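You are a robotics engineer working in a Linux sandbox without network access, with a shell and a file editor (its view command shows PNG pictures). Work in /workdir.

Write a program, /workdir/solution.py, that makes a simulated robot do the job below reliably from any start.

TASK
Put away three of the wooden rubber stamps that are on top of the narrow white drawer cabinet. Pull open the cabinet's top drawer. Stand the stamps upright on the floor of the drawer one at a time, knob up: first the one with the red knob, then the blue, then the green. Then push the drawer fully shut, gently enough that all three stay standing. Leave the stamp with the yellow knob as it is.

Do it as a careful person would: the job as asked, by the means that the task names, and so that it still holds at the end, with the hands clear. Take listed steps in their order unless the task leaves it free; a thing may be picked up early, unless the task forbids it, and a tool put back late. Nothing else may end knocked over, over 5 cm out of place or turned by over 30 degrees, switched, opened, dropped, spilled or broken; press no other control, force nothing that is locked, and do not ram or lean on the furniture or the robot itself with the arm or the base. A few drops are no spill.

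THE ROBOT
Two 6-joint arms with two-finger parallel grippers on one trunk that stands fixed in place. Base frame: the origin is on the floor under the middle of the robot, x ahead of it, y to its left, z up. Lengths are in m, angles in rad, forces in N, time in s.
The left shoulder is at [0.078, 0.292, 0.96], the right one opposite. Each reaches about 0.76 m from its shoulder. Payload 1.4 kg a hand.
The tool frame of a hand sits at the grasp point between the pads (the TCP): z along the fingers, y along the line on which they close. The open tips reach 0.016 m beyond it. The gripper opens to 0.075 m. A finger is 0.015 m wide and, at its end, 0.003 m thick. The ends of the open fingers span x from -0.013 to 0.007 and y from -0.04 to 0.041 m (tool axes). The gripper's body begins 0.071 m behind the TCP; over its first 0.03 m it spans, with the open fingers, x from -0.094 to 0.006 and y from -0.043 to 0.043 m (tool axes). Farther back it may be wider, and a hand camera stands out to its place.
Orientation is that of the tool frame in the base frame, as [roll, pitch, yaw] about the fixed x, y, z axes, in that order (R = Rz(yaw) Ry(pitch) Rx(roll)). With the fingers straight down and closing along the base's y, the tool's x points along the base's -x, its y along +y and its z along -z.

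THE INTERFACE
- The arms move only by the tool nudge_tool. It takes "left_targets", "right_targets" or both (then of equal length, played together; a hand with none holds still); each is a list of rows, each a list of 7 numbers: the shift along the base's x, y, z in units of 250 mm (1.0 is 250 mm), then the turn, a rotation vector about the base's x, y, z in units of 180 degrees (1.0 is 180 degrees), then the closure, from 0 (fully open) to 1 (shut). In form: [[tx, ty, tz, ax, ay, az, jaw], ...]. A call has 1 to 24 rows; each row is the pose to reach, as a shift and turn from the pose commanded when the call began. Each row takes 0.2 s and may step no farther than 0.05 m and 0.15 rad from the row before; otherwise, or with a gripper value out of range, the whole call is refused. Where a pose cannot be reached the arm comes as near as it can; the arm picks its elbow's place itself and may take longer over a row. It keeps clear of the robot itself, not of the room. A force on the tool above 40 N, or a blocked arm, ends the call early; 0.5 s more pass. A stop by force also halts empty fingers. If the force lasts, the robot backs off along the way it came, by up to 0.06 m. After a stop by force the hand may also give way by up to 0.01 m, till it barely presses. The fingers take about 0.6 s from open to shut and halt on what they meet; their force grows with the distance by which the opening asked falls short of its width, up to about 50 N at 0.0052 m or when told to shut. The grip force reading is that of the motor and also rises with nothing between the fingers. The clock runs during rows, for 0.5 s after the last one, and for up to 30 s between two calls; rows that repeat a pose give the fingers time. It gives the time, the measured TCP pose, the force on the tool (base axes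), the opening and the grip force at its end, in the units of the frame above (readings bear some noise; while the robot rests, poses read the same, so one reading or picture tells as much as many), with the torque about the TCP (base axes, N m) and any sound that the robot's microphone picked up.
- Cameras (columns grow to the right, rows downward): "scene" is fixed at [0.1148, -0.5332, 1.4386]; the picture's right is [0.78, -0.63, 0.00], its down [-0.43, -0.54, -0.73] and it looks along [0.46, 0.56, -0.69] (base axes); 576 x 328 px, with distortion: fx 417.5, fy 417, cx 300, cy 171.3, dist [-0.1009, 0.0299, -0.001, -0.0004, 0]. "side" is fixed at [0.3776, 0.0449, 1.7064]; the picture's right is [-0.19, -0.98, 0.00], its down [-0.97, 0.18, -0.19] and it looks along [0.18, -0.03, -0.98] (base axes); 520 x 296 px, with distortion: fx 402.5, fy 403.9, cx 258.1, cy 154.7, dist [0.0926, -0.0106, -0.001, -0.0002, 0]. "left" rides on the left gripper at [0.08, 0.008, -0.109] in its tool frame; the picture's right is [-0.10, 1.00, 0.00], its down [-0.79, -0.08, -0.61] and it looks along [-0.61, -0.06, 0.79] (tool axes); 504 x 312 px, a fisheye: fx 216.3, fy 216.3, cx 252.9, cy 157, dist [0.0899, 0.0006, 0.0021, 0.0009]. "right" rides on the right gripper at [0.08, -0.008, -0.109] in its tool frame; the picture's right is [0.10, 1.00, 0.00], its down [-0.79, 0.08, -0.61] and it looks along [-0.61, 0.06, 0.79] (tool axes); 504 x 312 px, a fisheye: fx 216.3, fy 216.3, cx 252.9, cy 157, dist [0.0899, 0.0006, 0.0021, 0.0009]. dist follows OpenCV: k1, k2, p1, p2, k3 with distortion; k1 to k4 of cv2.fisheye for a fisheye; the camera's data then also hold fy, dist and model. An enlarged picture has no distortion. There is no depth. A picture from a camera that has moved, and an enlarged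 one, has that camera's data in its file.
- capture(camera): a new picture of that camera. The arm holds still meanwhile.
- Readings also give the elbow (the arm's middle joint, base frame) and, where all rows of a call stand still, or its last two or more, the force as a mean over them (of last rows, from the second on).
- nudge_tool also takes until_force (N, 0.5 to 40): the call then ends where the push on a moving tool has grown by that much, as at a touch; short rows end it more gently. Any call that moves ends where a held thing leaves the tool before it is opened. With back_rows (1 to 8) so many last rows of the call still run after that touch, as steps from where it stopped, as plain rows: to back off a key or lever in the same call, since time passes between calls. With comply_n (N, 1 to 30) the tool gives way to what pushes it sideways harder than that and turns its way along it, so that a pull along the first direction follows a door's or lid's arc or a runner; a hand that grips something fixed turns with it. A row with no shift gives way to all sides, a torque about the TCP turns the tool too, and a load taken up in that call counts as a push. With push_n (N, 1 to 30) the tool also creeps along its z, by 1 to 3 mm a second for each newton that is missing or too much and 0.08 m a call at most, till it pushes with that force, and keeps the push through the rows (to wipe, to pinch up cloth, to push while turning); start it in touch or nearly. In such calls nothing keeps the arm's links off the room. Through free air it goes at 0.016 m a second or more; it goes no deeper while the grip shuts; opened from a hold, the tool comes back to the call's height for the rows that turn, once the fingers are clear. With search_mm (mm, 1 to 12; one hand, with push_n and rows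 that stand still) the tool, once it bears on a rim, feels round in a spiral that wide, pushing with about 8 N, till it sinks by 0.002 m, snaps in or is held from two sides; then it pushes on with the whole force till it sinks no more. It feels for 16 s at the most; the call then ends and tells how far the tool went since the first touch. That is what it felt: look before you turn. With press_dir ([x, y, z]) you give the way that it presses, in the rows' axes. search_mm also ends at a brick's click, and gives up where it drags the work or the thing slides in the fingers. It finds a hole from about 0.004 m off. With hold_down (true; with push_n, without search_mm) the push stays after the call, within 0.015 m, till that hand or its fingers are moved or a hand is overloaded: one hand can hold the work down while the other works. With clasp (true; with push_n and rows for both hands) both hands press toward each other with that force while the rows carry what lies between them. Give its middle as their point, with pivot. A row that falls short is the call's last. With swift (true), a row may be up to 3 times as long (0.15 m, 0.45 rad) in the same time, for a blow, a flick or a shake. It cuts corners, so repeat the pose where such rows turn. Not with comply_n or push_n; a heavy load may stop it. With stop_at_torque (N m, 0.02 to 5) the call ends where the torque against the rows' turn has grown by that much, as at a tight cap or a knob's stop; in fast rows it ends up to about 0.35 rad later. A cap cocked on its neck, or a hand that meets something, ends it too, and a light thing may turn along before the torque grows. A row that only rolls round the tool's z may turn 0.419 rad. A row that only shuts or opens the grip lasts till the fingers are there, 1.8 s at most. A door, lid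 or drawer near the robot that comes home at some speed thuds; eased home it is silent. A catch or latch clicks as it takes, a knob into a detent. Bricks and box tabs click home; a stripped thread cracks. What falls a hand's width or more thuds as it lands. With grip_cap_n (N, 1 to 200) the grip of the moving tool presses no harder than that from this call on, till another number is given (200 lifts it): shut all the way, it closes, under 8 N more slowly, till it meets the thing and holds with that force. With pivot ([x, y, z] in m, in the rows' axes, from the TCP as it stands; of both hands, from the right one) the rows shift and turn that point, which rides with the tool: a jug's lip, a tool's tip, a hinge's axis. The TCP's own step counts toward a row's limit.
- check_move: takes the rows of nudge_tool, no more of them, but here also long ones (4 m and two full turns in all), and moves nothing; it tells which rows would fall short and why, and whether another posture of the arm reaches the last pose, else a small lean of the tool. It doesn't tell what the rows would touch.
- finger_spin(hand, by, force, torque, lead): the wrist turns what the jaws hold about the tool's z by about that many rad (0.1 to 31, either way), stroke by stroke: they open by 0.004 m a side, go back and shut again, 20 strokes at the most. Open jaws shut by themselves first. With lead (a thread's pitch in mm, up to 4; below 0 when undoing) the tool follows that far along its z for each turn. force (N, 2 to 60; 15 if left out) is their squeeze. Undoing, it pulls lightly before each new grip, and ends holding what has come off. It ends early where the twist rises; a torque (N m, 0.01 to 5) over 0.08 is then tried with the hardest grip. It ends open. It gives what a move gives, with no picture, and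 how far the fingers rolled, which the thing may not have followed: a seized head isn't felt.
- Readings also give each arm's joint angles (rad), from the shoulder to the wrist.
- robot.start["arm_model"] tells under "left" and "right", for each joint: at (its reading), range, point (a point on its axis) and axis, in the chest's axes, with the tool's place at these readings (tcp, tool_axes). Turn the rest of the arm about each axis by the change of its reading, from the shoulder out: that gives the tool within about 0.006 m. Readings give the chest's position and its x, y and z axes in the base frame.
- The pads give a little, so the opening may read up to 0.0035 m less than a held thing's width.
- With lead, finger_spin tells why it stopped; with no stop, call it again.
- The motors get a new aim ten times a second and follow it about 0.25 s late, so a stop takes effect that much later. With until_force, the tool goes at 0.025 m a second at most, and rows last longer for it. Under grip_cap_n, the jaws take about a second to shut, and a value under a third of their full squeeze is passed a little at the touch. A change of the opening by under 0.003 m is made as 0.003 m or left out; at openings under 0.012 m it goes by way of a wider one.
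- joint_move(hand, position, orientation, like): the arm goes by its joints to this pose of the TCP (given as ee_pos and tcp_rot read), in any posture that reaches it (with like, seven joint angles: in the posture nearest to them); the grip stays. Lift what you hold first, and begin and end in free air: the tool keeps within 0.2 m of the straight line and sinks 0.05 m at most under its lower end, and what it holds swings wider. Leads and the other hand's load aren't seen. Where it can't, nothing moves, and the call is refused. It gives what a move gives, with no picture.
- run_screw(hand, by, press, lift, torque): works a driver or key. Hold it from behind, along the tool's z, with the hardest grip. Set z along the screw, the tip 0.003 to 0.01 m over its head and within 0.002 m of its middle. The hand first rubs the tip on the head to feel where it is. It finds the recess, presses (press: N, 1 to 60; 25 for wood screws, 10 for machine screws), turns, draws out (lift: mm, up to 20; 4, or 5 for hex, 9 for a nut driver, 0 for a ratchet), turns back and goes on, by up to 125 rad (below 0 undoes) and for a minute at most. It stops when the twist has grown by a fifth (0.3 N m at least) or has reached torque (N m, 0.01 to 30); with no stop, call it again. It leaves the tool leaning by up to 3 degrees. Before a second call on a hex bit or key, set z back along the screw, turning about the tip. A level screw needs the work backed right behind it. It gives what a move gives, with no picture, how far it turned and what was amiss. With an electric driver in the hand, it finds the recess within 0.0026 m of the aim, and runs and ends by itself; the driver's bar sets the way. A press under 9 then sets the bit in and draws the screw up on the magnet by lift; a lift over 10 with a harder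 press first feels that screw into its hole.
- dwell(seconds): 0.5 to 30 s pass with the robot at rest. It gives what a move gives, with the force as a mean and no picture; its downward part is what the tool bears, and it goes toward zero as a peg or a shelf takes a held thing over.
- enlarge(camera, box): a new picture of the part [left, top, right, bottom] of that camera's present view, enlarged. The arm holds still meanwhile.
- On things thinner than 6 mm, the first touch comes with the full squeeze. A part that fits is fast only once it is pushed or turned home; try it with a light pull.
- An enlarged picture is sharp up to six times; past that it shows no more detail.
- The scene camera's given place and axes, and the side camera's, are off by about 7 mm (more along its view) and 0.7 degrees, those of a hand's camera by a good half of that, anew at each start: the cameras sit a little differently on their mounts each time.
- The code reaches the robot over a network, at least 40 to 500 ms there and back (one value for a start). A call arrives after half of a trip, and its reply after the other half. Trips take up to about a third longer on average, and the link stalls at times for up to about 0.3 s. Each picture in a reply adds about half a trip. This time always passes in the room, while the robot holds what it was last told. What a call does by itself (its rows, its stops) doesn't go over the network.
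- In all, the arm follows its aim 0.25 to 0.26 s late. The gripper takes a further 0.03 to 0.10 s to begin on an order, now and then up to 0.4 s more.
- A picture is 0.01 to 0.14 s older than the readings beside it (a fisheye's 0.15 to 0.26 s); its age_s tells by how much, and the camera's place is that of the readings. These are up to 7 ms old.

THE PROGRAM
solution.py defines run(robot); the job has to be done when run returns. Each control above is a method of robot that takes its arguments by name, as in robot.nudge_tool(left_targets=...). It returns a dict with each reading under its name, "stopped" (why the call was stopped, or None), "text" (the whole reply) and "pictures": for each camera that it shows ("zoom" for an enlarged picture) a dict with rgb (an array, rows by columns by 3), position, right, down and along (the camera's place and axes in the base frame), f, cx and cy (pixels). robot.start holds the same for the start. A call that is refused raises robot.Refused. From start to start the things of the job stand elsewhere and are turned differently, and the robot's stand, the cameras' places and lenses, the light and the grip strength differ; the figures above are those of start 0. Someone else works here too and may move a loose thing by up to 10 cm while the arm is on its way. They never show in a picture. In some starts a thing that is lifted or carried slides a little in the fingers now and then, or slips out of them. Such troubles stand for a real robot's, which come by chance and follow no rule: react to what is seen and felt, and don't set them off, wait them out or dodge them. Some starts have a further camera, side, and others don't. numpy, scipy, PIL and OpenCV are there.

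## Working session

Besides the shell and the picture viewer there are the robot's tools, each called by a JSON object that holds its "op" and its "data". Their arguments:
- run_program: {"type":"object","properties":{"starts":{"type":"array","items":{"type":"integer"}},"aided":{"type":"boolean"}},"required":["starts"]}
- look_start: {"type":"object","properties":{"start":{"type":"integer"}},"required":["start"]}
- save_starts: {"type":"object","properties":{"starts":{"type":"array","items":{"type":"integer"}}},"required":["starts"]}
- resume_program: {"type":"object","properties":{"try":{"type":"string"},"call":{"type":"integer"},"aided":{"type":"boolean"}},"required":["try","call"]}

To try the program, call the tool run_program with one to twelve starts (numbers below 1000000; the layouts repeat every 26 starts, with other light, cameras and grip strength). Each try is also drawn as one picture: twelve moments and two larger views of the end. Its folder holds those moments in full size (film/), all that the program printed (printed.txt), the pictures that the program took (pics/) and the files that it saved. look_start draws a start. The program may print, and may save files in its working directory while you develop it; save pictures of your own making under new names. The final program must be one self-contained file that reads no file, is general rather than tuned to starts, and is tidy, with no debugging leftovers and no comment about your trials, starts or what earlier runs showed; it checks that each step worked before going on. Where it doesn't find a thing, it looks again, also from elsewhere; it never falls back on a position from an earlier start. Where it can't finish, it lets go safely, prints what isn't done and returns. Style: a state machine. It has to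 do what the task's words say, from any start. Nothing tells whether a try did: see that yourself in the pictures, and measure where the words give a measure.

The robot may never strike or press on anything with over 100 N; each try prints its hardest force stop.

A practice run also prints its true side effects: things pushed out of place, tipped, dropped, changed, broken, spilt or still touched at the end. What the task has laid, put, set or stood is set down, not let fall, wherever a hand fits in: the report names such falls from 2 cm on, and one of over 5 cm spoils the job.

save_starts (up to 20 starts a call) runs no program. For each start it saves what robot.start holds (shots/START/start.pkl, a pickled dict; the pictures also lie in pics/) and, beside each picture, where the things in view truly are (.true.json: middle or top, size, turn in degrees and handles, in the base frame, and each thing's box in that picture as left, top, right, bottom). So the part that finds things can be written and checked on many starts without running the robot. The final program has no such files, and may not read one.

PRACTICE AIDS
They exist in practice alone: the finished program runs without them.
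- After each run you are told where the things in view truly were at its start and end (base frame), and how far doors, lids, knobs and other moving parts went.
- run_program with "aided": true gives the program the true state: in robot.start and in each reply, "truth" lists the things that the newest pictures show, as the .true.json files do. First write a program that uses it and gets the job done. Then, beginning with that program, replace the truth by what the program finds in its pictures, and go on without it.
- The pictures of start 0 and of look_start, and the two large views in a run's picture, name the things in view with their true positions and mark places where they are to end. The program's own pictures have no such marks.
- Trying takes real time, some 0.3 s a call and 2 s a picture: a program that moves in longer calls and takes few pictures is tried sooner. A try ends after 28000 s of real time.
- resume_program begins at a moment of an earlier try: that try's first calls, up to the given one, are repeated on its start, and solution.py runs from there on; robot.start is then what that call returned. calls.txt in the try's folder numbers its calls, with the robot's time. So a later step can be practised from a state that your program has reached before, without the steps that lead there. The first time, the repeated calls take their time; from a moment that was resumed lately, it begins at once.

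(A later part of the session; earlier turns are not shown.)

```bash
cd /workdir; cat src/d_arm.py src/e_plan.py
```

```text
# ---------------------------------------------------------------- the arms

SHOULDER_OUT, FOREARM_BEND = 0.020, 0.2402
LINKS = np.array([0.264, 0.2522, 0.074])
TCP_FROM_WRIST = np.array([0.044, 0.0, 0.1663])
TOOL_AT_ZERO = np.array([[1.0, 0, 0], [0, 0, 1], [0, -1, 0]])


class Arm:
    """The kinematics of one arm in the base frame, for one posture or an array of them."""

    def __init__(self, model, chest):
        self.root = np.add(chest, [*model["point"][0][:2], model["point"][1][2]])
        self.limits = np.array(model["range"])[[0, 1, 3, 4, 5, 6]]

    def skeleton(self, joints):
        """The places of the elbow, the wrist's first joint and the wrist's centre."""
        pitch = np.cumsum(joints[..., 1:4], axis=-1) - [0, FOREARM_BEND, 0]
        out = SHOULDER_OUT + np.cumsum(LINKS * np.sin(pitch), axis=-1)
        up = np.cumsum(LINKS * np.cos(pitch), axis=-1)
        swing = joints[..., :1]
        return self.root + np.stack([out * np.cos(swing), out * np.sin(swing), up], axis=-1)

    def forward(self, joints):
        rotation = (about(2, joints[..., 0]) @ about(1, joints[..., 1:4].sum(axis=-1))
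                    @ about(0, joints[..., 4]) @ about(1, joints[..., 5]) @ TOOL_AT_ZERO)
        return pose(rotation, self.skeleton(joints)[..., 2, :] + rotation @ TCP_FROM_WRIST)

    def solve(self, frames):
        """The joint angles for a pose of the tool, and the reach to spare there."""
        centre = frames[..., :3, 3] - frames[..., :3, :3] @ TCP_FROM_WRIST - self.root
        swing = np.arctan2(centre[..., 1], centre[..., 0])
        wrist = about(2, -swing) @ frames[..., :3, :3] @ TOOL_AT_ZERO.T
        pitch = np.arctan2(wrist[..., 0, 1], wrist[..., 2, 1]) % (2 * np.pi)
        bend = np.arccos(np.clip(wrist[..., 1, 1], -1, 1))
        roll = np.arctan2(wrist[..., 1, 0], -wrist[..., 1, 2])
        out = np.hypot(centre[..., 0], centre[..., 1]) - SHOULDER_OUT - LINKS[2] * np.sin(pitch)
        up = centre[..., 2] - LINKS[2] * np.cos(pitch)
        span = np.hypot(out, up)
        upper, fore = LINKS[:2]
        elbow = np.arccos(np.clip((span ** 2 - upper ** 2 - fore ** 2) / (2 * upper * fore), -1, 1))
        lift = np.arctan2(out, up) - np.arctan2(fore * np.sin(elbow), upper + fore * np.cos(elbow))
        elbow = elbow + FOREARM_BEND
        joints = np.stack([swing, lift, elbow, pitch - lift - elbow, bend, roll], axis=-1)
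        return joints, upper + fore - span

    def leeway(self, joints):
        return np.minimum(joints - self.limits[:, 0], self.limits[:, 1] - joints).min(axis=-1)


class Belief:
    """A Kalman filter on where the cabinet and its drawer are and on how the arms' readings err.

    An arm has an offset in each joint, one at its tool, and a drift that changes as it moves.
    """
    PLACE, SLIDE = slice(0, 4), 4
    JOINTS = {"left": slice(5, 11), "right": slice(23, 29)}
    TOOL = {"left": slice(11, 17), "right": slice(29, 35)}
    DRIFT = {"left": slice(17, 23), "right": slice(35, 41)}
    DRIFT_SPREAD = spread(0.0025, 0.3)

    def __init__(self, arms, readings):
        self.arms = arms
        self.mean = np.zeros(41)
        self.cov = np.zeros((41, 41))
        self.mean[self.PLACE] = 0.6, 0.03, HEIGHT, 0.0
        for hand in HANDS:
            joints, tool, drift = self.JOINTS[hand], self.TOOL[hand], self.DRIFT[hand]
            offsets = np.diag(np.radians([1.5, 3, 4, 5, 2.5, 3]) ** 2)
            lever = self.jacobian(hand, readings[hand])[:3, joints]
            gain = offsets @ lever.T @ np.linalg.inv(lever @ offsets @ lever.T + 0.005 ** 2 * np.eye(3))
            self.cov[joints, joints] = offsets - gain @ lever @ offsets
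            self.cov[tool, tool] = spread(0.0015, 0.4)
            self.cov[drift, drift] = self.DRIFT_SPREAD

    @property
    def slide(self):
        return float(self.mean[self.SLIDE])

    def assume(self, part, value, sigma):
        """Start afresh on one part of the state."""
        index = np.atleast_1d(np.arange(len(self.mean))[part])
        self.mean[index] = value
        self.cov[index, :] = self.cov[:, index] = 0
        self.cov[index, index] = np.square(sigma)

    def cabinet(self, state=None):
        place = (self.mean if state is None else state)[self.PLACE]
        return pose(about(2, place[3]), place[:3])

    def true_pose(self, hand, reading, state=None):
        state = self.mean if state is None else state
        arm = self.arms[hand]
        joints = arm.solve(reading)[0]
        error = arm.forward(joints + state[self.JOINTS[hand]]) @ inverse(arm.forward(joints))
        tool = stepped(np.eye(4), state[self.TOOL[hand]])
        return stepped(inverse(self.cabinet(state)) @ error @ reading @ tool, state[self.DRIFT[hand]])

    def posture(self, hand, frames):
        """The true joint angles that put the hand at these poses, and the reach to spare."""
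        tool = stepped(np.eye(4), self.mean[self.TOOL[hand]])
        undrifted = stepped(frames, -self.mean[self.DRIFT[hand]])
        return self.arms[hand].solve(self.cabinet() @ undrifted @ inverse(tool))

    def reading_for(self, hand, frames):
        return self.arms[hand].forward(self.posture(hand, frames)[0] - self.mean[self.JOINTS[hand]])

    def jacobian(self, hand, reading):
        here = self.true_pose(hand, reading)
        nudged = self.mean + 1e-5 * np.eye(len(self.mean))
        steps = [step_between(here, self.true_pose(hand, reading, state)) for state in nudged]
        return np.vstack([np.transpose(steps) / 1e-5, np.eye(len(self.mean))[self.SLIDE]])

    def doubt(self, hand, reading):
        """The covariance of the hand's pose and the drawer's slide."""
        jacobian = self.jacobian(hand, reading)
        return jacobian @ self.cov @ jacobian.T + 1e-10 * np.eye(7)

    def moved(self, hand, step):
        distance = np.linalg.norm(step[:3]) + 0.15 * np.linalg.norm(step[3:])
        kept, drift = np.exp(-distance / 0.25), self.DRIFT[hand]
        self.mean[drift] *= kept
        self.cov[drift, :] *= kept
        self.cov[:, drift] *= kept
        self.cov[drift, drift] += (1 - kept ** 2) * self.DRIFT_SPREAD

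    def observe(self, hand, reading, frame, slide, cov):
        """Take over a pose and a slide that were fitted with this belief as their prior."""
        jacobian, doubt = self.jacobian(hand, reading), self.doubt(hand, reading)
        gain = self.cov @ jacobian.T @ np.linalg.inv(doubt)
        for _ in range(3):
            miss = np.r_[step_between(self.true_pose(hand, reading), frame), slide - self.slide]
            self.mean = self.mean + gain @ miss
        self.cov = self.cov - gain @ (doubt - cov) @ gain.T
        self.cov = (self.cov + self.cov.T) / 2


# ---------------------------------------------------------------- room to move

# The work table beside the cabinet, the things on it, and the walls.
FURNISHINGS = [((-0.5, 0.185, -0.62), (0.6, 1.0, 0.125)), ((-0.13, 0.205, 0.1), (0.6, 1.0, 0.16)),
               ((0.03, 0.215, 0.1), (0.6, 1.0, 0.26)), ((DEPTH, -1.0, -0.62), (1.0, 1.0, 1.0))]
# The robot's own stand, in the base frame.
STAND = [((-0.3, -0.45, 0.78), (0.168, 0.45, 0.87)), ((-0.3, -0.1, 0.0), (0.08, 0.1, 0.8))]
FINGER_SECTIONS = np.array([
    [0.015, -0.008, 0.003], [0.006, -0.015, 0.005], [-0.005, -0.024, 0.007], [-0.017, -0.035, 0.010],
    [-0.031, -0.051, 0.016], [-0.047, -0.069, 0.022], [-0.065, -0.090, 0.028]])
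HAND_BALLS = np.array(
    [[x, y, z, 0.012] for x in (-0.004, -0.044, -0.084) for y in (-0.04, -0.014, 0.014, 0.04)
     for z in (-0.08, -0.1)]
    + [[-0.044, 0, z, 0.04] for z in (-0.125, -0.165)]
    + [[x, 0, -0.12, 0.01] for x in (0.02, 0.04, 0.06)])
CAMERA_RADIUS = 0.018
# Balls along the forearm and the wrist, as blends of the elbow's and the two wrist joints' places.
LINK_MIX = np.array([[0.75, 0.25, 0], [0.5, 0.5, 0], [0.25, 0.75, 0], [0, 1, 0], [0, 0.5, 0.5]])
LINK_RADIUS = 0.04


def hand_balls(hand, opening):
    """The gripper and its camera as balls (x, y, z, radius) in the tool frame."""
    finger = [point for z, back, thick in FINGER_SECTIONS
              for point in ([0.006, 0, z], [0.006, thick, z], [back / 2, thick / 2, z], [back, 0.002, z])]
    fingers = np.vstack([finger_points(finger, side, opening) for side in (-1, 1)])
    camera = [0.085, 0.008 * SIDE[hand], -0.115, CAMERA_RADIUS]
    return np.vstack([np.c_[fingers, np.zeros(len(fingers))], HAND_BALLS, camera])


def stamp_balls(stamp):
    block = rings([(0.0, BLOCK_RADIUS), (BLOCK_HEIGHT, BLOCK_RADIUS)], stamp.head, stamp.axis)
    return np.vstack([np.c_[block, np.zeros(len(block))], [*stamp.head, HEAD_RADIUS]])


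def box_distance(points, boxes):
    nearest = np.full(points.shape[:-1], np.inf)
    for low, high in boxes:
        beyond = np.maximum(np.subtract(low, points), points - high)
        distance = np.linalg.norm(np.maximum(beyond, 0), axis=-1) + np.minimum(beyond.max(axis=-1), 0)
        nearest = np.minimum(nearest, distance)
    return nearest


def stamp_distance(points, stamp):
    offset = points - stamp.foot
    along = offset @ stamp.axis
    across = np.sqrt(np.maximum(np.sum(offset ** 2, axis=-1) - along ** 2, 0))
    parts = ((BLOCK_RADIUS, BLOCK_HEIGHT), (HEAD_RADIUS, HEAD_HEIGHT + HEAD_RADIUS))
    return np.minimum(*[np.hypot(np.maximum(across - radius, 0),
                                 np.maximum(np.maximum(along - top, -along), 0))
                        for radius, top in parts])


def aim(heading, tilt):
    """The fingers lean forward by `tilt` from straight down, and close on a level line."""
    return about(2, heading) @ about(1, -tilt) @ np.diag([-1.0, 1, -1])


def bar_aim(hand, pitch, lean):
    """The fingers straddle the handle's bar, pitched about it and leaning from the arm's side."""
    side = SIDE[hand]
    across = np.array([[0, side, 0], [side, 0, 0], [0, 0, -1.0]])
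    return about(1, -pitch) @ about(0, -side * lean) @ across


def backed(frames, distance, rise=0.0):
    """The poses drawn back along the fingers, and more steeply with `rise`."""
    return shifted(frames, distance * unit(rise * UP - frames[..., :3, 2]))


class Space:
    """How freely one hand, open by so much and with a stamp in it or none, can take up poses."""

    def __init__(self, belief, hand, opening, stamps, held=None, slide=None):
        self.belief, self.hand, self.stamps = belief, hand, stamps
        self.arm = belief.arms[hand]
        self.balls = hand_balls(hand, opening)
        if held is not None:
            self.balls = np.vstack([self.balls, stamp_balls(held)])
        self.boxes = cabinet_boxes(belief.slide if slide is None else slide) + FURNISHINGS

    def postures(self, frames):
        """The joint angles for these poses, as they truly are and as they read, and the reach to spare."""
        joints, spare = self.belief.posture(self.hand, frames)
        return np.stack([joints, joints - self.belief.mean[Belief.JOINTS[self.hand]]]), spare

    def ease(self, frames):
        """From 0 (out of reach, or below) to 1, how comfortably the arm takes up each pose."""
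        joints, spare = self.postures(frames)
        bend = joints[..., 2].min(axis=0) - FOREARM_BEND
        leeway = self.arm.leeway(joints).min(axis=0)
        reach = np.where(spare > 0, (bend - 0.15) / 0.55, spare * 10 - 0.3)
        return np.minimum(np.minimum(reach, (leeway - 0.04) / 0.25), 1)

    def clearance(self, frames):
        """For each pose, the least distance from the hand or the arm to anything else."""
        joints = self.postures(frames)[0]
        links = LINK_MIX @ self.arm.skeleton(joints)
        bulky = self.balls[self.balls[:, 3] > 0.011]
        to_stand = np.minimum(
            box_distance(links, STAND).min(axis=-1) - LINK_RADIUS,
            np.min(box_distance(apply(self.arm.forward(joints), bulky[:, :3]), STAND) - bulky[:, 3], axis=-1))
        points = np.concatenate([apply(frames, self.balls[:, :3]),
                                 apply(inverse(self.belief.cabinet()), links[0])], axis=-2)
        distance = box_distance(points, self.boxes)
        for stamp in self.stamps:
            distance = np.minimum(distance, stamp_distance(points, stamp))
        radii = np.r_[self.balls[:, 3], [LINK_RADIUS] * len(LINK_MIX)]
        return np.minimum(np.min(distance - radii, axis=-1), to_stand.min(axis=0))

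    def merit(self, paths, roomy):
        """Up to 1 for each path (a row of poses) that is in easy reach and `roomy` clear; below 0 if unfit."""
        ease = self.ease(paths).min(axis=-1)
        room = np.full(ease.shape, -1.0)
        if np.any(ease > 0):
            room[ease > 0] = np.minimum((self.clearance(paths[ease > 0]).min(axis=-1) - 0.002) / roomy, 1)
        worse = np.minimum(ease, room)
        return np.where(worse > 0, (2 * worse + ease + room) / 4, worse)

    def route(self, start, goal, margin):
        """The corners of a way from `start` to `goal` that keeps `margin` clear where it can, or None."""
        ends = self.clearance(np.array([start, goal]))
        best, least = None, np.inf
        for corners in self.ways(start, goal):
            legs = zip([start] + corners, corners)
            frames = np.vstack([straight(first, last, 0.012) for first, last in legs])
            places = frames[:, :3, 3]
            length = np.sum(np.linalg.norm(np.diff(np.vstack([start[:3, 3], places]), axis=0), axis=1))
            if length > least or self.ease(frames).min() < min(-0.05, self.ease(start) - 0.05):
                continue
            wanted = np.minimum(margin, np.minimum(
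                ends[0] + 0.2 * np.linalg.norm(places - start[:3, 3], axis=1),
                ends[1] + 0.2 * np.linalg.norm(places - goal[:3, 3], axis=1)))
            clearance = self.clearance(frames)
            cost = length + 0.01 * len(corners) + 40 * max(np.max(wanted - clearance), 0)
            if cost < least and clearance.min() > min(0.002, ends.min() - 0.002):
                best, least = corners, cost
        return best

    @staticmethod
    def ways(start, goal):
        yield [goal]
        for back, rise, aside in product((0, 0.04), (0, 0.02, 0.05, 0.09, 0.15, 0.22), (0, -0.04, 0.04)):
            first, last = backed(start, back), goal
            level = max(first[2, 3], last[2, 3]) + rise
            over_first, over_last = (shifted(end, (level - end[2, 3]) * UP) for end in (first, last))
            halfway = stepped(over_first, step_between(over_first, over_last) / 2)
            corners = [start, first, over_first, *([shifted(halfway, [0, aside, 0])] if aside else []),
                       over_last, goal]
            yield [corner for before, corner in zip(corners, corners[1:])
                   if np.abs(corner - before).max() > 1e-6]
```

```bash
cd /workdir; cat src/f_choose.py dev.py
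```

```text
# ---------------------------------------------------------------- choosing poses

GRIP_POINT = np.array([-0.005, 0.0, 0.001])
PICK_OPENING, RELEASE_OPENING, BAR_OPENING = 0.046, 0.038, 0.034
LANES = {"red": 0.06, "blue": 0.0, "green": -0.06}
HEADINGS = np.radians(np.arange(-60, 61, 7.5))
TILTS = np.radians(np.arange(15, 79, 3))
TILT_SLACK = np.radians(9.5)


def holding_at(rotations, heads, grip=GRIP_POINT):
    return pose(rotations, heads - rotations @ grip)


def choose_vantage(space, mount, target, variant):
    """A pose from which the target shows clear of the fingers; each variant looks from elsewhere."""
    heading, steepness, reach = combinations(HEADINGS[::2], np.radians([35, 45, 55, 65]),
                                             [0.27, 0.31, 0.35])
    sight = aim(heading, np.pi / 2 - steepness)[:, :, 2]
    frames = holding_at(aim(heading, np.radians(70) - steepness), target - reach[:, None] * sight,
                        mount[:3, 3])
    liked_heading, liked_steepness = np.radians([(15, 48), (40, 62), (-10, 40)][variant % 3])
    merit = space.merit(frames[:, None], 0.04)
    score = (merit - np.abs(heading + SIDE[space.hand] * liked_heading)
             - 1.5 * np.abs(steepness - liked_steepness) - 4 * reach)
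    return frames[np.argmax(np.where(merit > 0.3, score, -np.inf))] if merit.max() > 0.3 else None


@dataclass
class Haul:
    """How a hand works the drawer: leaning from its side, and turning about the bar on the way."""
    hand: str
    lean: float
    pitches: list
    width: float

    def poses(self, slides):
        pitches = np.interp(slides, [CATCH_REACH, self.width], self.pitches)
        return pose(bar_aim(self.hand, pitches, self.lean), BAR - np.multiply.outer(slides, [1, 0, 0]))


def choose_haul(belief, stamps):
    """The way to work the drawer that opens it widest while the arm stays at ease, or None."""
    best, most = None, -np.inf
    leans = np.radians([15, 22, 29, 36])
    for hand, width in product(HANDS, np.arange(0.2, 0.271, 0.01)):
        ends = []
        for slide, pitches in ((0.0, np.arange(25, 56, 5)), (width, np.arange(-12, 36, 3))):
            lean, pitch = np.meshgrid(leans, np.radians(pitches), indexing="ij")
            frames = pose(bar_aim(hand, pitch, lean), BAR - [slide, 0, 0])
            paths = np.stack([frames, backed(frames, 0.03, 1), backed(frames, 0.06, 1)], axis=2)
            merit = Space(belief, hand, BAR_OPENING, stamps, slide=slide).merit(paths, 0.012)
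            liked = np.where(merit > 0, merit - 0.3 * np.abs(pitch - np.radians(30)), -np.inf)
            ends.append((liked.max(axis=1), np.radians(pitches)[liked.argmax(axis=1)]))
        score = np.minimum(ends[0][0], 0.7) + np.minimum(ends[1][0], 0.5) + 8 * width - 0.3 * SIDE[hand]
        score -= 0.2 * np.abs(leans - np.radians(27))
        index = np.argmax(score)
        if score[index] > most:
            best, most = Haul(hand, leans[index], [end[1][index] for end in ends], width), score[index]
    return best


def drawer_spots(colour):
    x, y = combinations([-0.046, -0.06, -0.08, -0.11], [-0.06, -0.03, 0.0, 0.03, 0.06])
    return np.c_[x, y, np.full(len(x), TRAY_FLOOR)], -15 * np.abs(y - LANES[colour]) + 2 * x


def top_spots(hand):
    x, y = combinations([0.034, 0.05], np.linspace(-0.1, 0.1, 11))
    return np.c_[x, y, np.zeros(len(x))], 6 * SIDE[hand] * y - 12 * x


def choose_places(space, spots, tilts, grip=GRIP_POINT):
    """For each tilt, the best pose that stands a stamp on one of the spots, and its score."""
    feet, liking = spots
    room = box_distance(feet + HEAD_HEIGHT * UP, space.boxes)
    for stamp in space.stamps:
        room = np.minimum(room, stamp_distance(feet + 0.01 * UP, stamp))
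    room = np.minimum((room - BLOCK_RADIUS - 0.002) / 0.012, 1)
    liking = np.where(room > 0, liking + 0.4 * room, -np.inf)
    tilt, spot, heading = combinations(tilts, np.argsort(-liking)[:10], HEADINGS[2:-2])
    frames = holding_at(aim(heading, tilt), feet[spot] + HEAD_HEIGHT * UP, grip)
    merit = space.merit(np.stack([frames, shifted(frames, 0.04 * UP)], axis=1), 0.014)
    score = np.where(merit > 0, merit + liking[spot] - 0.1 * np.abs(heading), -np.inf)
    score = score.reshape(len(tilts), -1)
    best = score.argmax(axis=1)
    return frames.reshape(len(tilts), -1, 4, 4)[np.arange(len(tilts)), best], score.max(axis=1)


def mismatch_cost(first, second):
    gap = np.abs(np.subtract.outer(first, second))
    return np.where(gap < TILT_SLACK, 4 * gap, np.inf)


def choose_pick(belief, colour, stamp, others, hand_in_use):
    """The hand and the pose to take a standing stamp with, best such that it can go right in."""
    best, most = None, -np.inf
    tilt, heading = combinations(TILTS, HEADINGS)
    for hand in HANDS:
        frames = holding_at(aim(heading, tilt), stamp.head)
        paths = np.stack([frames, backed(frames, 0.03, 0.5), backed(frames, 0.06, 0.5)], axis=1)
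        merit = Space(belief, hand, PICK_OPENING, others).merit(paths, 0.016)
        if merit.max() <= 0:
            continue
        placing = choose_places(Space(belief, hand, RELEASE_OPENING, others), drawer_spots(colour), TILTS)[1]
        onward = np.maximum(np.max(placing - mismatch_cost(tilt, TILTS), axis=1), -1.5)
        awkward = 0.3 * np.abs(tilt - np.radians(38)) + 0.15 * np.abs(heading + 0.3 * SIDE[hand])
        score = np.where(merit > 0, 1.5 * merit + onward - awkward + 0.2 * (hand == hand_in_use), -np.inf)
        if score.max() > most:
            best, most = (hand, frames[np.argmax(score)]), score.max()
    return best


def choose_place(space, colour, held):
    """The pose to stand the held stamp in the drawer with or, failing that, in nearer reach on the top."""
    level_tilt = np.arctan2(-held.axis[0], -held.axis[2])
    tilts = level_tilt + np.radians([0, -3, 3, -6, -9])
    for spots in (drawer_spots(colour), top_spots(space.hand)):
        frames, score = choose_places(space, spots, tilts, held.head)
        score = score - mismatch_cost(level_tilt, tilts)
        if np.isfinite(score.max()):
            return frames[np.argmax(score)]
    return None


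# DEV LOGGING
import pickle as _pk, traceback as _tb
_F=None; _L=[]; _N=[0]
def _p(*a):
    _F.write(' '.join(str(x) for x in a)+'\n'); _F.flush()
def _mm(v): return str((np.asarray(v)*1000).round(1).tolist()).replace(',','')
def _wrap(cls,name,after):
    f=getattr(cls,name)
    def g(*a,**k):
        r=f(*a,**k); after(r,*a,**k); return r
    g.__name__=name; setattr(cls,name,g)
_nudge0=Rig.nudge
def _nudge(rig,hand,aims,**k):
    c=rig.commanded(hand); r=_nudge0(rig,hand,aims,**k); steps=[step_between(c,a) for a in aims]
    o=rig.readings; _N[0]+=1
    snd=[x[:150] for x in o['text'].split('\n') if 'out of reach' in x or 'hear' in x.lower()]
    k.pop('loaded',0); cl=''
    if _J[0].hand==hand and _J[0].stamps: cl='c%.0f'%(1000*Space(rig.belief,hand,rig.opening(hand),_J[0].others).clearance(rig.pose(hand)))
    _p(f"   {_N[0]} t{o['time_s']} {hand[0]} n{len(steps)} d{_mm(steps[-1][:3])} at{_mm(rig.pose(hand)[:3,3])} F{np.round(o[hand+'_wrist_force']).astype(int)} w{o[hand+'_gripper_width']} {cl} {k or ''} {'STOP '+str(o['stopped']) if o['stopped'] else ''}",*snd)
    _L.append(('nudge',dict(o,hand=hand,steps=np.array(steps),opts=k,n=_N[0],pose=rig.pose(hand))))
    return r
Rig.nudge=_nudge
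_wrap(Rig,'move',lambda r,rig,hand,goal,*a,**k:_p('      miss',_mm(step_between(goal,rig.pose(hand))[:3]),np.degrees(step_between(goal,rig.pose(hand))[3:]).round(1)))
_J=[None]
def _pic(r,rig,hand):
    _N[0]+=1; _L.append(('pic',dict(n=_N[0],hand=hand,rgb=r.rgb.astype(np.uint8),f=r.f,centre=r.centre,read=rig.readings,mount=rig.mounts[hand],mean=rig.belief.mean.copy(),cov=rig.belief.cov.copy())))
_wrap(Rig,'picture',_pic)
def _acc(r,rig,hand,fit):
    _p(f"   {_N[0]} LOOK {hand[0]} ok={r} sup{fit.support:.2f} n{fit.count} ch{_mm(fit.change[[0,1,2,6]])} {np.degrees(fit.change[3:6]).round(1)} slide{rig.belief.slide:.3f}")
    _L[-1][1]['pose']=rig.pose(hand); _L[-1][1]['trace']=getattr(fit,'trace',None); _L[-1][1]['slide']=rig.belief.slide
_wrap(Rig,'accept',_acc)
def _st(s): return 'None' if s is None else f"{_mm(s.head)} ax{s.axis.round(2)} m{s.match:.2f} s{s.sigma*1000:.1f}"
_kn=knob_near
def knob_near(b,e,*a,**k):
    r=_kn(b,e,*a,**k); _p('   near',_st(r),'exp',_mm(e.head)); return r
_wrap(Job,'note_stamps',lambda r,job,*a,**k:_p('   seen',*[f'{c[0]}:{_st(job.stamps[c])}' for c in sorted(r)]))
def _state(name):
    f=getattr(Job,name)
    def g(job):
        _p(f'== {name} {job.colour} {job.hand}',job.haul if name=='take_handle' else ''); return f(job)
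    g.__name__=name; setattr(Job,name,g)
for _n,_f in list(vars(Job).items()):
    if callable(_f) and _f.__code__.co_argcount==1 and _n not in('run','holds_bar','holds_knob','note_slide') and _n==_f.__name__ and _f.__code__.co_name!='g': _state(_n)
def run(robot):
    global _F
    _F=open('log.txt','w'); _L.clear(); _N[0]=0
    try:
        job=_J[0]=Job(robot); job.run()
    except Exception:
        _p(_tb.format_exc()); print('CRASH',_tb.format_exc()[-400:])
    finally:
        _pk.dump(_L,open('log.pkl','wb'))
```

```bash
cd /workdir; cat src/c_knobs.py; ls runs | tail -30; ls
```

```text
# ---------------------------------------------------------------- knobs

@dataclass
class Stamp:
    """The middle of a stamp's knob and the direction from its foot to the knob."""
    head: np.ndarray
    axis: np.ndarray
    match: float = 1.0
    sigma: float = 0.002

    @property
    def foot(self):
        return self.head - HEAD_HEIGHT * self.axis

    @property
    def middle(self):
        return self.head - 0.015 * self.axis

    @property
    def upright(self):
        return self.axis[2] > 0.95

    @property
    def put_away(self):
        return self.upright and self.head[2] < -0.02

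    def same_as(self, other):
        return (other is not None and np.linalg.norm(self.head - other.head) < 0.013
                and self.axis @ other.axis > 0.9)


def standing_under(point):
    """A stamp that stands beneath this point: on the top or, before its edge, in the drawer."""
    level = 0.0 if point[0] > 0 and point[2] > 0 else TRAY_FLOOR
    return Stamp(np.array([*point[:2], level + HEAD_HEIGHT]), UP)


COMPASS = about(2, np.arange(36) * np.pi / 18)[:, :, 0]


def rings(profile, head, axis):
    across = unit(np.cross(axis, UP if abs(axis[2]) < 0.7 else [1.0, 0, 0]))
    circle = COMPASS[::2, :2] @ [across, np.cross(axis, across)]
    return np.vstack([head + (height - HEAD_HEIGHT) * axis + radius * circle
                      for height, radius in profile])


class Paints:
    """Which pixels of a picture show each knob's paint, and which show wood."""

    def __init__(self, picture, camera):
        self.picture, self.camera = picture, camera
        smooth = cv2.GaussianBlur(picture.rgb, (0, 0), 0.8)
        hue = cv2.cvtColor(smooth / 255, cv2.COLOR_RGB2HSV)[..., 0]
        self.value = smooth.max(axis=2)
        chroma = np.ptp(smooth, axis=2) / (self.value + 40)
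        self.strengths = {colour: chroma / least * (np.abs((hue - middle + 180) % 360 - 180) < width)
                          for colour, (middle, width, least) in PAINT.items()}
        self.masks = {colour: self.mask(colour, 1.0) for colour in COLOURS}
        self.wood = (np.abs(hue - 30) < 18) & (chroma > 0.15)
        self.covered = (picture.hidden > 0) | np.any([self.masks[colour] for colour in ORDER], axis=0)

    def pixels(self, points):
        return self.picture.project(apply(inverse(self.camera), points))

    def mask(self, colour, level):
        mask = (self.strengths[colour] > level).astype(np.uint8)
        return cv2.morphologyEx(mask, cv2.MORPH_OPEN, np.ones((3, 3)))

    def blobs(self, colour):
        """The patches of that paint, also as they grow into paler parts where a knob is glossy or dark."""
        others = np.max([self.masks[other] for other in ORDER if other != colour], axis=0)
        unknown = np.maximum(self.picture.hidden, cv2.dilate(others, np.ones((5, 5))))
        unknown[[0, 1, -2, -1], :] = unknown[:, [0, 1, -2, -1]] = 1
        found, explained = [], np.zeros_like(unknown)
        for level in (1.0, 0.7, 0.45) if colour in ORDER else (1.0,):
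            mask = self.mask(colour, level)
            for outline in cv2.findContours(mask, cv2.RETR_EXTERNAL, cv2.CHAIN_APPROX_NONE)[0]:
                if 60 < cv2.contourArea(outline) < 12000:
                    patch = cv2.fillPoly(np.zeros_like(mask), [outline], 1) > 0
                    if self.masks[colour][patch].mean() > 0.2 and explained[patch].mean() < 0.85:
                        found.append(Blob(self, mask, outline[:, 0], unknown))
                        explained[patch] = 1
        return [blob for blob in found if len(blob.rim) >= 12]

    def block_seen(self, head, axis):
        """From 0 to 1, how well wood shows where this knob's block has to be."""
        core = rings([(height, 0.009) for height in (0.005, 0.011, 0.017)], head, axis)
        core = core[self.picture.shows(apply(inverse(self.camera), core))]
        columns, rows = np.rint(self.pixels(core)).astype(int).T
        free = ~self.covered[rows, columns]
        return min(1.0, (np.sum(self.wood[rows, columns] & free) + 2) / (0.35 * np.sum(free) + 2))


class Blob:
    """A patch of one paint in a picture, to be explained as a knob."""

    def __init__(self, paints, mask, outline, unknown):
        self.paints, self.eye = paints, paints.camera[:3, 3]
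        left, top, width, height = cv2.boundingRect(outline)
        pad, self.stride = max(width, height), max(1, max(width, height) // 24)
        columns, rows = combinations(
            np.arange(max(left - pad, 0), min(left + width + pad, mask.shape[1]), self.stride),
            np.arange(max(top - pad, 0), min(top + height + pad, mask.shape[0]), self.stride))
        known = (unknown[rows, columns] == 0) | (mask[rows, columns] > 0)
        columns, rows = columns[known], rows[known]
        self.around, self.painted = np.c_[columns, rows], mask[rows, columns] > 0
        shade = paints.value[rows, columns] / np.median(paints.value[rows, columns][self.painted])
        self.shaded = ~self.painted & ~paints.wood[rows, columns] & (np.abs(shade - 0.75) < 0.25)
        rim = outline[::max(1, len(outline) // 80)]
        self.rim = rim[unknown[rim[:, 1], rim[:, 0]] == 0]
        self.towards = paints.camera[:3, :3] @ paints.picture.rays(outline.mean(axis=0))

    def outside(self, pixels, head, axis):
        """How far each pixel lies outside the knob's outline."""
        heights = pixels @ COMPASS[:, :2].T
        limits = [np.max(self.paints.pixels(rings(profile, head, axis)) @ COMPASS[:, :2].T, axis=0)
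                  for profile in (STEM_RINGS, HEAD_RINGS)]
        return np.minimum(*[np.max(heights - limit, axis=1) for limit in limits])

    def at_height(self, height):
        """Where the line of sight meets a level plane, or None."""
        reach = (height - self.eye[2]) / self.towards[2]
        return self.eye + reach * self.towards if 0.04 < reach < 0.8 else None

    def fit(self, head, axis, place_sigma, lean):
        """The knob that best explains the outline, from a guess and how far that may be off."""
        def knob(x):
            return head + x[:3] / 1000, turn(x[3:6] / 30) @ axis

        def misses(x):
            rim = (self.outside(self.rim, *knob(x)) - x[6]) / softness
            softened = np.sign(rim) * np.sqrt(np.log1p(rim ** 2) * 16 / len(rim))
            return np.r_[softened, x[:3] / 1000 / place_sigma, x[3:6] / 30 / lean, (x[6] + 0.7) / 0.5]

        x = np.zeros(7)
        for softness in (3.0, 1.0):
            result = least_squares(misses, x, ftol=1e-3, max_nfev=15)
            x = result.x
        head, axis = knob(x)
        inside = self.outside(self.around, head, axis) < x[6] + 0.5
        agreed = np.sum(inside & self.painted) + 0.6 * np.sum(inside & self.shaded)
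        overlap = agreed / max(np.sum(inside | self.painted), 1)
        distance = np.linalg.norm(head - self.eye)
        seen = np.sum(inside) * (self.stride * distance / self.paints.picture.f) ** 2 / 4.4e-4
        match = overlap * min(1.0, 0.3 + seen) * (0.75 + 0.25 * self.paints.block_seen(head, axis))
        doubt = np.linalg.inv(result.jac.T @ result.jac)[:2, :2]
        return Stamp(head, axis, match, np.hypot(np.sqrt(np.trace(doubt)), 5 * distance) / 1000)


def supported(point, level, slide, margin):
    """Whether the point is over the cabinet's top (level 0) or over the drawer's floor."""
    if level == 0:
        return -margin < point[0] < DEPTH + margin and abs(point[1]) < HALF_WIDTH + margin
    return (FRONT_THICK - slide - margin < point[0] < 0.1 and slide > 0.05
            and abs(point[1]) < TRAY_HALF_WIDTH + margin)


def resting_stamp(blobs, slide, may_lie=True):
    """The stamp, standing or lying on the top or in the drawer, that best explains one of the blobs."""
    place_sigma = np.array([0.05, 0.05, 0.0012])
    fits = []
    for lying in (False, True) if may_lie else (False,):
        height = HEAD_RADIUS if lying else HEAD_HEIGHT
        axes = COMPASS[::6] if lying else [UP]
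        lean = np.array([0.2, 0.2, 2.0]) if lying else 0.03
        for blob, level in product(blobs, (0.0, TRAY_FLOOR)):
            for axis in axes:
                middle = blob.at_height(level + height - 0.005 * axis[2])
                if middle is None or not supported(middle, level, slide, 0.04):
                    continue
                stamp = blob.fit(middle + 0.005 * axis, axis, place_sigma, lean)
                resting = abs(stamp.head[2] - level - height) < 0.004
                if resting and supported(stamp.foot, level, slide, 0.006):
                    fits.append(stamp)
        if any(stamp.match > 0.82 for stamp in fits):
            break
    best = max(fits, key=lambda stamp: stamp.match + 0.05 * stamp.upright, default=None)
    return best if best is not None and best.match > 0.68 else None


def knob_near(blobs, expected, sigma, lean=0.03):
    """The knob that shows about where one is expected, taken to be as far away as that one; or None."""
    fits = [blob.fit(expected.head, expected.axis, sigma, lean) for blob in blobs
            if blob.towards @ unit(expected.head - blob.eye) > 0.985]
    best = max(fits, key=lambda stamp: stamp.match, default=None)
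    if best is None or best.match < 0.7 or np.linalg.norm(best.head - expected.head) > 3 * sigma:
        return None
    eye = blobs[0].eye
    return replace(best, head=eye + unit(best.head - eye) * np.linalg.norm(expected.head - eye))
007_start21
007_start26
007_start3
007_start6
007_start8
008_start1
009_start1
010_start0
010_start11
010_start2
010_start3
010_start4
010_start5
010_start7
010_start8
011_start10
011_start12
011_start13
011_start14
011_start15
011_start16
011_start17
011_start2
011_start6
011_start9
012_start15
013_start0
013_start18
013_start19
013_start21
am1.py
am2.py
ba1.py
ba2.py
base.py
bl.py
bl2.py
dev.py
ds.py
exp1.py
exp2.py
exp3.py
exp4.py
exp5.py
fing1.py
grid.py
k1.py
k2.py
k3.py
k4.py
kin.py
lib.py
mk.sh
mont.py
old1
p1.py
pics
plot.py
probe.py
reg.pkl
runs
shots
show.py
solution.py
src
start0
summ.py
t1.py
t10.py
t11.py
t12.py
t2.py
t3.py
t4.py
t4.txt
t5.py
t6.py
t7.py
t8.py
t9.py
tp.py
tp1.txt
tp2.txt
v
x_pivot.py
```

```bash
cd /workdir; cat src/b_edges.py
```

```text
# ---------------------------------------------------------------- pictures and edges

class Picture:
    """An enlarged, undistorted picture of a hand camera."""

    def __init__(self, data):
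        self.rgb = np.asarray(data["rgb"], np.float32)
        self.f = float(data["f"])
        self.centre = np.array([data["cx"], data["cy"]], float)
        self.size = np.array(self.rgb.shape[1::-1])
        self.log = np.log(cv2.GaussianBlur(self.rgb, (0, 0), 0.7) + 25.0)
        self.hidden = np.zeros(self.rgb.shape[:2], np.uint8)

    def project(self, points):
        return points[..., :2] / np.maximum(points[..., 2:], 1e-3) * self.f + self.centre

    def rays(self, pixels):
        flat = (np.asarray(pixels, float) - self.centre) / self.f
        return unit(np.concatenate([flat, np.ones_like(flat[..., :1])], axis=-1))

    def shows(self, points):
        """Whether these points of the camera's frame are in the picture and not behind the hand."""
        pixels = self.project(points)
        inside = (points[..., 2] > 0.02) & np.all((pixels > 4) & (pixels < self.size - 5), axis=-1)
        at = np.where(inside[..., None], pixels, 0).astype(int)
        return inside & (self.hidden[at[..., 1], at[..., 0]] == 0)

    def hide(self, points):
        hull = cv2.convexHull(np.round(self.project(points)).astype(np.int32))
        cv2.fillConvexPoly(self.hidden, hull, 1)
        cv2.polylines(self.hidden, [hull], True, 1, 7)

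    def hide_gripper(self, mount, opening):
        to_camera = inverse(mount)
        for side in (-1, 1):
            finger = finger_points(FINGER_OUTLINE, side, opening)
            root = finger_points([[0.006, 0.028, -0.07], [-0.09, 0.002, -0.065]], side, opening)
            self.hide(apply(to_camera, finger[1:]))
            self.hide(apply(to_camera, np.vstack([finger[[0, 1, -1]], root])))
        body = [[x, y, z] for x in (0.004, -0.09) for y in (-0.05, 0.05) for z in (-0.064, -0.11)]
        self.hide(apply(to_camera, body))


def finger_points(points, side, opening):
    return np.asarray(points) * [1, side, 1] + [0, side * opening / 2, 0]


def sample(image, pixels):
    flat = np.asarray(pixels, np.float32)
    return cv2.remap(image, flat[..., 0], flat[..., 1], cv2.INTER_LINEAR,
                     borderMode=cv2.BORDER_REPLICATE)


STEP, GROOVE = 0, 1


@dataclass
class Edges:
    """Points on a model's edges: a STEP parts two faces, a GROOVE is a thin dark line."""
    points: np.ndarray
    tangents: np.ndarray
    kinds: np.ndarray
    slides: np.ndarray
    lines: np.ndarray

    @staticmethod
    def along(lines, spacing):
        parts = []
        for number, (start, end, kind, slides) in enumerate(lines):
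            start, end = np.array(start, float), np.array(end, float)
            count = max(2, int(np.linalg.norm(end - start) / spacing))
            points = start + (np.arange(count)[:, None] + 0.5) / count * (end - start)
            parts.append((points, np.tile(unit(end - start), (count, 1)), np.full(count, kind),
                          np.full(count, slides), np.full(count, number)))
        return Edges(*map(np.concatenate, zip(*parts)))

    def subset(self, keep):
        return Edges(self.points[keep], self.tangents[keep], self.kinds[keep], self.slides[keep],
                     self.lines[keep])


def edge_profiles(picture, pixels, normals, kinds, reach):
    """How much each pixel up to `reach` along each normal looks like its edge, from 0 to 1."""
    pad = 7
    offsets = np.arange(-reach - pad, reach + pad + 1.0)
    centres = pixels[:, None] + offsets[:, None] * normals[:, None]
    sideways = (normals[:, ::-1] * [1, -1])[:, None]
    strip = sum(sample(picture.log, centres + k * sideways) for k in (-3, -1.5, 0, 1.5, 3)) / 5

    def at(image, offset):
        return image[:, pad + offset:image.shape[1] - pad + offset]

    grey = strip.mean(axis=2)
    sharp = np.linalg.norm(at(strip, 1) - at(strip, -1), axis=2)
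    broad = np.linalg.norm(at(strip, 3) - at(strip, -3), axis=2)
    step = 0.6 * np.minimum(sharp, 0.1 * sharp + broad)
    groove = np.max([np.minimum(at(grey, w), at(grey, -w)) - at(grey, 0) for w in (2, 4, 6)], axis=0)
    strength = np.maximum(np.where(kinds[:, None] == GROOVE, groove, step), 0)
    warmth = strip[..., 0] - strip[..., 2]
    off_wood = np.clip((0.55 - np.minimum(at(warmth, 4), at(warmth, -4))) / 0.2, 0.2, 1)
    inner = at(centres, 0)
    free = np.all((inner >= 1) & (inner < picture.size - 2), axis=2)
    free &= sample(picture.hidden, inner) == 0
    return strength, np.where(free, off_wood * strength / (strength + 0.035), 0.25)


class EdgeFit:
    """Fits a frame, which carries the camera at `mount`, so that a model's edges meet the picture's.

    The unknowns are the frame's shift, its turn and the drawer's slide.
    """

    def __init__(self, picture, mount, frame, slide, cov, model, slack):
        self.picture, self.mount, self.model, self.slack = picture, mount, model, slack
        self.frame, self.slide = frame, slide
        self.prior, self.cov = cov, cov
        self.change = np.zeros(7)
        self.support = 0.0
        self.count = 0

    def state(self):
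        return stepped(self.frame, self.change), self.slide + self.change[6]

    def linearise(self):
        frame, slide = self.state()
        camera = frame @ self.mount
        edges = self.model(camera[:3, 3], slide)
        edges = edges.subset(self.picture.shows(apply(inverse(camera), edges.points)))
        local = apply(inverse(camera), edges.points)
        pixels = self.picture.project(local)
        run = self.picture.project(local + 1e-3 * edges.tangents @ camera[:3, :3]) - pixels
        normals = unit(run)[:, ::-1] * [1, -1]
        scale = self.picture.f / local[:, 2:]
        lean = -np.sum(normals * local[:, :2], axis=1, keepdims=True) / local[:, 2:]
        gain = (scale * np.hstack([normals, lean])) @ camera[:3, :3].T
        jacobian = np.hstack([-gain, np.cross(gain, edges.points - frame[:3, 3]),
                              -gain[:, :1] * edges.slides[:, None]])
        travelled = np.cumsum(np.minimum(np.linalg.norm(np.diff(pixels, axis=0), axis=1), 7))
        keep = np.flatnonzero(np.diff(np.r_[-1, 0, travelled // 7]) > 0)[:len(pixels)]
        return edges.subset(keep), pixels[keep], normals[keep], jacobian[keep], scale[keep, 0]

    def search(self, rng):
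        """Anneal a swarm of guesses over the prior, for a start within a pixel or two."""
        edges, pixels, normals, jacobian, _ = self.linearise()
        if len(pixels) < 12:
            return
        root = np.linalg.cholesky(self.prior)
        gain = jacobian @ root
        typical = np.sqrt(np.mean(np.sum(gain ** 2, axis=1)))
        reach = int(np.clip(3.5 * typical, 8, 110))
        _, likeness = edge_profiles(self.picture, pixels, normals, edges.kinds, reach)
        likeness = likeness.astype(np.float32)
        here = np.linalg.solve(root, self.change)
        swarm = rng.standard_normal((12000, 7)) * 1.2 - here
        swarm[0] = 0
        rows = np.arange(len(pixels))
        curvature = gain.T @ gain / len(pixels)
        for blur in np.geomspace(max(typical / 4, 1.5), 1.0, 9):
            wide = cv2.dilate(likeness, np.ones((1, 2 * int(blur * 0.7) + 1)))
            wide = cv2.GaussianBlur(wide, (0, 1), blur * 0.7)
            columns = np.clip(np.rint(swarm @ gain.T).astype(int) + reach, 0, 2 * reach)
            score = wide[rows, columns].sum(axis=1) - 0.5 * np.sum((swarm + here) ** 2, axis=1)
            best = swarm[np.argsort(-score)[:120]]
            jitter = np.linalg.cholesky(np.linalg.inv(curvature / (0.35 * blur) ** 2 + 6 * np.eye(7)))
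            swarm = np.vstack([best, np.repeat(best, 30, axis=0)
                               + rng.standard_normal((30 * len(best), 7)) @ jitter.T])
        self.change += root @ best[0]

    def refine(self):
        for reach in (5, 4, 3, 3):
            edges, pixels, normals, jacobian, scale = self.linearise()
            self.count = len(pixels)
            if self.count < 12:
                self.support = 0.0
                return
            strength, likeness = edge_profiles(self.picture, pixels, normals, edges.kinds, reach)
            rows = np.arange(self.count)
            nearness = np.exp(-0.5 * (np.arange(-reach, reach + 1) / reach) ** 2)
            peak = np.argmax(strength * nearness, axis=1)
            inner = np.clip(peak, 1, 2 * reach - 1)
            before, top, after = (strength[rows, inner + k] for k in (-1, 0, 1))
            offset = inner - reach + np.clip(
                0.5 * (before - after) / np.minimum(before - 2 * top + after, -1e-6), -1, 1)
            trust = np.clip((likeness[rows, inner] - 0.25) / 0.3, 0, 1) * (peak == inner)
            share = np.minimum(1, 3 / np.bincount(edges.lines)[edges.lines])
            sigma = np.hypot(0.5, self.slack * scale * np.where(edges.kinds == GROOVE, 1.5, 1))
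            step = np.zeros(7)
            for _ in range(6):
                miss = (offset - jacobian @ step) / sigma
                weight = trust * share / sigma ** 2 / (1 + (miss / 1.5) ** 2) ** 2
                information = jacobian.T @ (jacobian * weight[:, None]) + np.linalg.inv(self.prior)
                step = np.linalg.solve(information, jacobian.T @ (weight * offset)
                                       - np.linalg.solve(self.prior, self.change))
            self.change += step
            self.cov = np.linalg.inv(information)
            self.support = float(np.mean(trust * (np.abs(miss) < 2)))
            self.trace = pixels, trust * (np.abs(miss) < 2)

    def run(self):
        rng = np.random.default_rng(0)
        self.search(rng)
        self.search(rng)
        self.refine()
        return self


def blocked(eye, points, boxes):
    """Whether any of the boxes (low corner, high corner) stands between the eye and each point."""
    rays = points - eye
    rays = np.where(np.abs(rays) < 1e-9, 1e-9, rays)
    hit = np.zeros(len(points), bool)
    for low, high in boxes:
        first, last = (np.add(low, 2e-4) - eye) / rays, (np.subtract(high, 2e-4) - eye) / rays
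        enter = np.minimum(first, last).max(axis=1)
        hit |= (enter < np.maximum(first, last).min(axis=1)) & (enter < 1) & (enter > 0)
    return hit


def cabinet_boxes(slide):
    """The solid parts of the cabinet, with the top drawer pulled out by `slide`."""
    inner, outer = HALF_WIDTH - BOARD, TRAY_HALF_WIDTH + TRAY_WALL
    boxes = [((0, -HALF_WIDTH, -BOARD), (DEPTH, HALF_WIDTH, 0)),
             ((0, inner, -HEIGHT), (DEPTH, HALF_WIDTH, 0)),
             ((0, -HALF_WIDTH, -HEIGHT), (DEPTH, -inner, 0)),
             ((0, -HALF_WIDTH, -HEIGHT), (DEPTH, HALF_WIDTH, FRONT_BOTTOM)),
             ((-slide, -FRONT_HALF_WIDTH, FRONT_BOTTOM), (FRONT_THICK - slide, FRONT_HALF_WIDTH, FRONT_TOP)),
             ((-slide, TRAY_HALF_WIDTH, TRAY_FLOOR), (TRAY_END - slide, outer, TRAY_RIM)),
             ((-slide, -outer, TRAY_FLOOR), (TRAY_END - slide, -TRAY_HALF_WIDTH, TRAY_RIM)),
             ((-slide, -outer, TRAY_FLOOR - 0.008), (TRAY_END - slide, outer, TRAY_FLOOR))]
    return boxes


def cabinet_lines(ajar):
    inner, gap = HALF_WIDTH - BOARD, HALF_WIDTH - BOARD - 0.001
    lines = [((0, -HALF_WIDTH, 0), (0, HALF_WIDTH, 0), STEP, 0),
             ((DEPTH, -HALF_WIDTH, 0), (DEPTH, HALF_WIDTH, 0), STEP, 0)]
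    for side in (-1, 1):
        outer = side * HALF_WIDTH
        lines += [((0, outer, 0), (DEPTH, outer, 0), STEP, 0),
                  ((0, side * inner, 0), (DEPTH, side * inner, 0), GROOVE, 0),
                  ((0, outer, 0), (0, outer, -0.55), STEP, 0),
                  ((0, side * gap, FRONT_BOTTOM if ajar else FRONT_TOP), (0, side * gap, -0.5), GROOVE, 0)]
    for level in range(2 if ajar else 1, 4):
        z = -BOARD - level * DRAWER_PITCH
        lines.append(((0, -gap, z), (0, gap, z), GROOVE, 0))
    if not ajar:
        return lines + [((0, -gap, -BOARD), (0, gap, -BOARD), GROOVE, 0)]
    half = FRONT_HALF_WIDTH
    lines += [((0, -inner, -BOARD), (0, inner, -BOARD), STEP, 0),
              ((0, -half, FRONT_TOP), (0, half, FRONT_TOP), STEP, 1),
              ((0, -half, FRONT_BOTTOM), (0, half, FRONT_BOTTOM), STEP, 1),
              ((FRONT_THICK, -half, FRONT_TOP), (FRONT_THICK, half, FRONT_TOP), STEP, 1)]
    for side in (-1, 1):
        rim, foot = side * (TRAY_HALF_WIDTH + TRAY_WALL), side * TRAY_HALF_WIDTH
        lines += [((0, side * inner, -BOARD), (0, side * inner, FRONT_BOTTOM), STEP, 0),
                  ((0, side * half, FRONT_TOP), (0, side * half, FRONT_BOTTOM), STEP, 1),
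                  ((0, side * half, FRONT_TOP), (FRONT_THICK, side * half, FRONT_TOP), STEP, 1),
                  ((FRONT_THICK, rim, TRAY_RIM), (0.28, rim, TRAY_RIM), STEP, 1),
                  ((FRONT_THICK, foot, TRAY_FLOOR), (TRAY_END, foot, TRAY_FLOOR), STEP, 1)]
    return lines


def cabinet_model(ajar):
    edges = Edges.along(cabinet_lines(ajar), 0.004)

    def visible(eye, slide):
        slide = slide if ajar else 0.0
        moved = edges.subset(slice(None))
        moved.points = edges.points - np.outer(edges.slides, [slide, 0, 0])
        return moved.subset(~blocked(eye, moved.points, cabinet_boxes(slide)))
    return visible


def with_slide(cov, sigma):
    full = np.zeros((7, 7))
    full[:6, :6], full[6, 6] = cov, sigma ** 2
    return full


def fit_mount(picture, mount, opening):
    """Where the camera truly sits on the hand, from the outline of the fingers."""
    lines = []
    for side in (-1, 1):
        corners = finger_points(FINGER_OUTLINE, side, opening)
        lines += [(start, end, STEP, 0) for start, end in zip(corners, corners[1:])]
    edges = Edges.along(lines, 0.001)
    return EdgeFit(picture, np.eye(4), mount, 0.0, with_slide(spread(0.004, 0.4), 1e-4),
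                   lambda eye, slide: edges, 0.0001).run()
```

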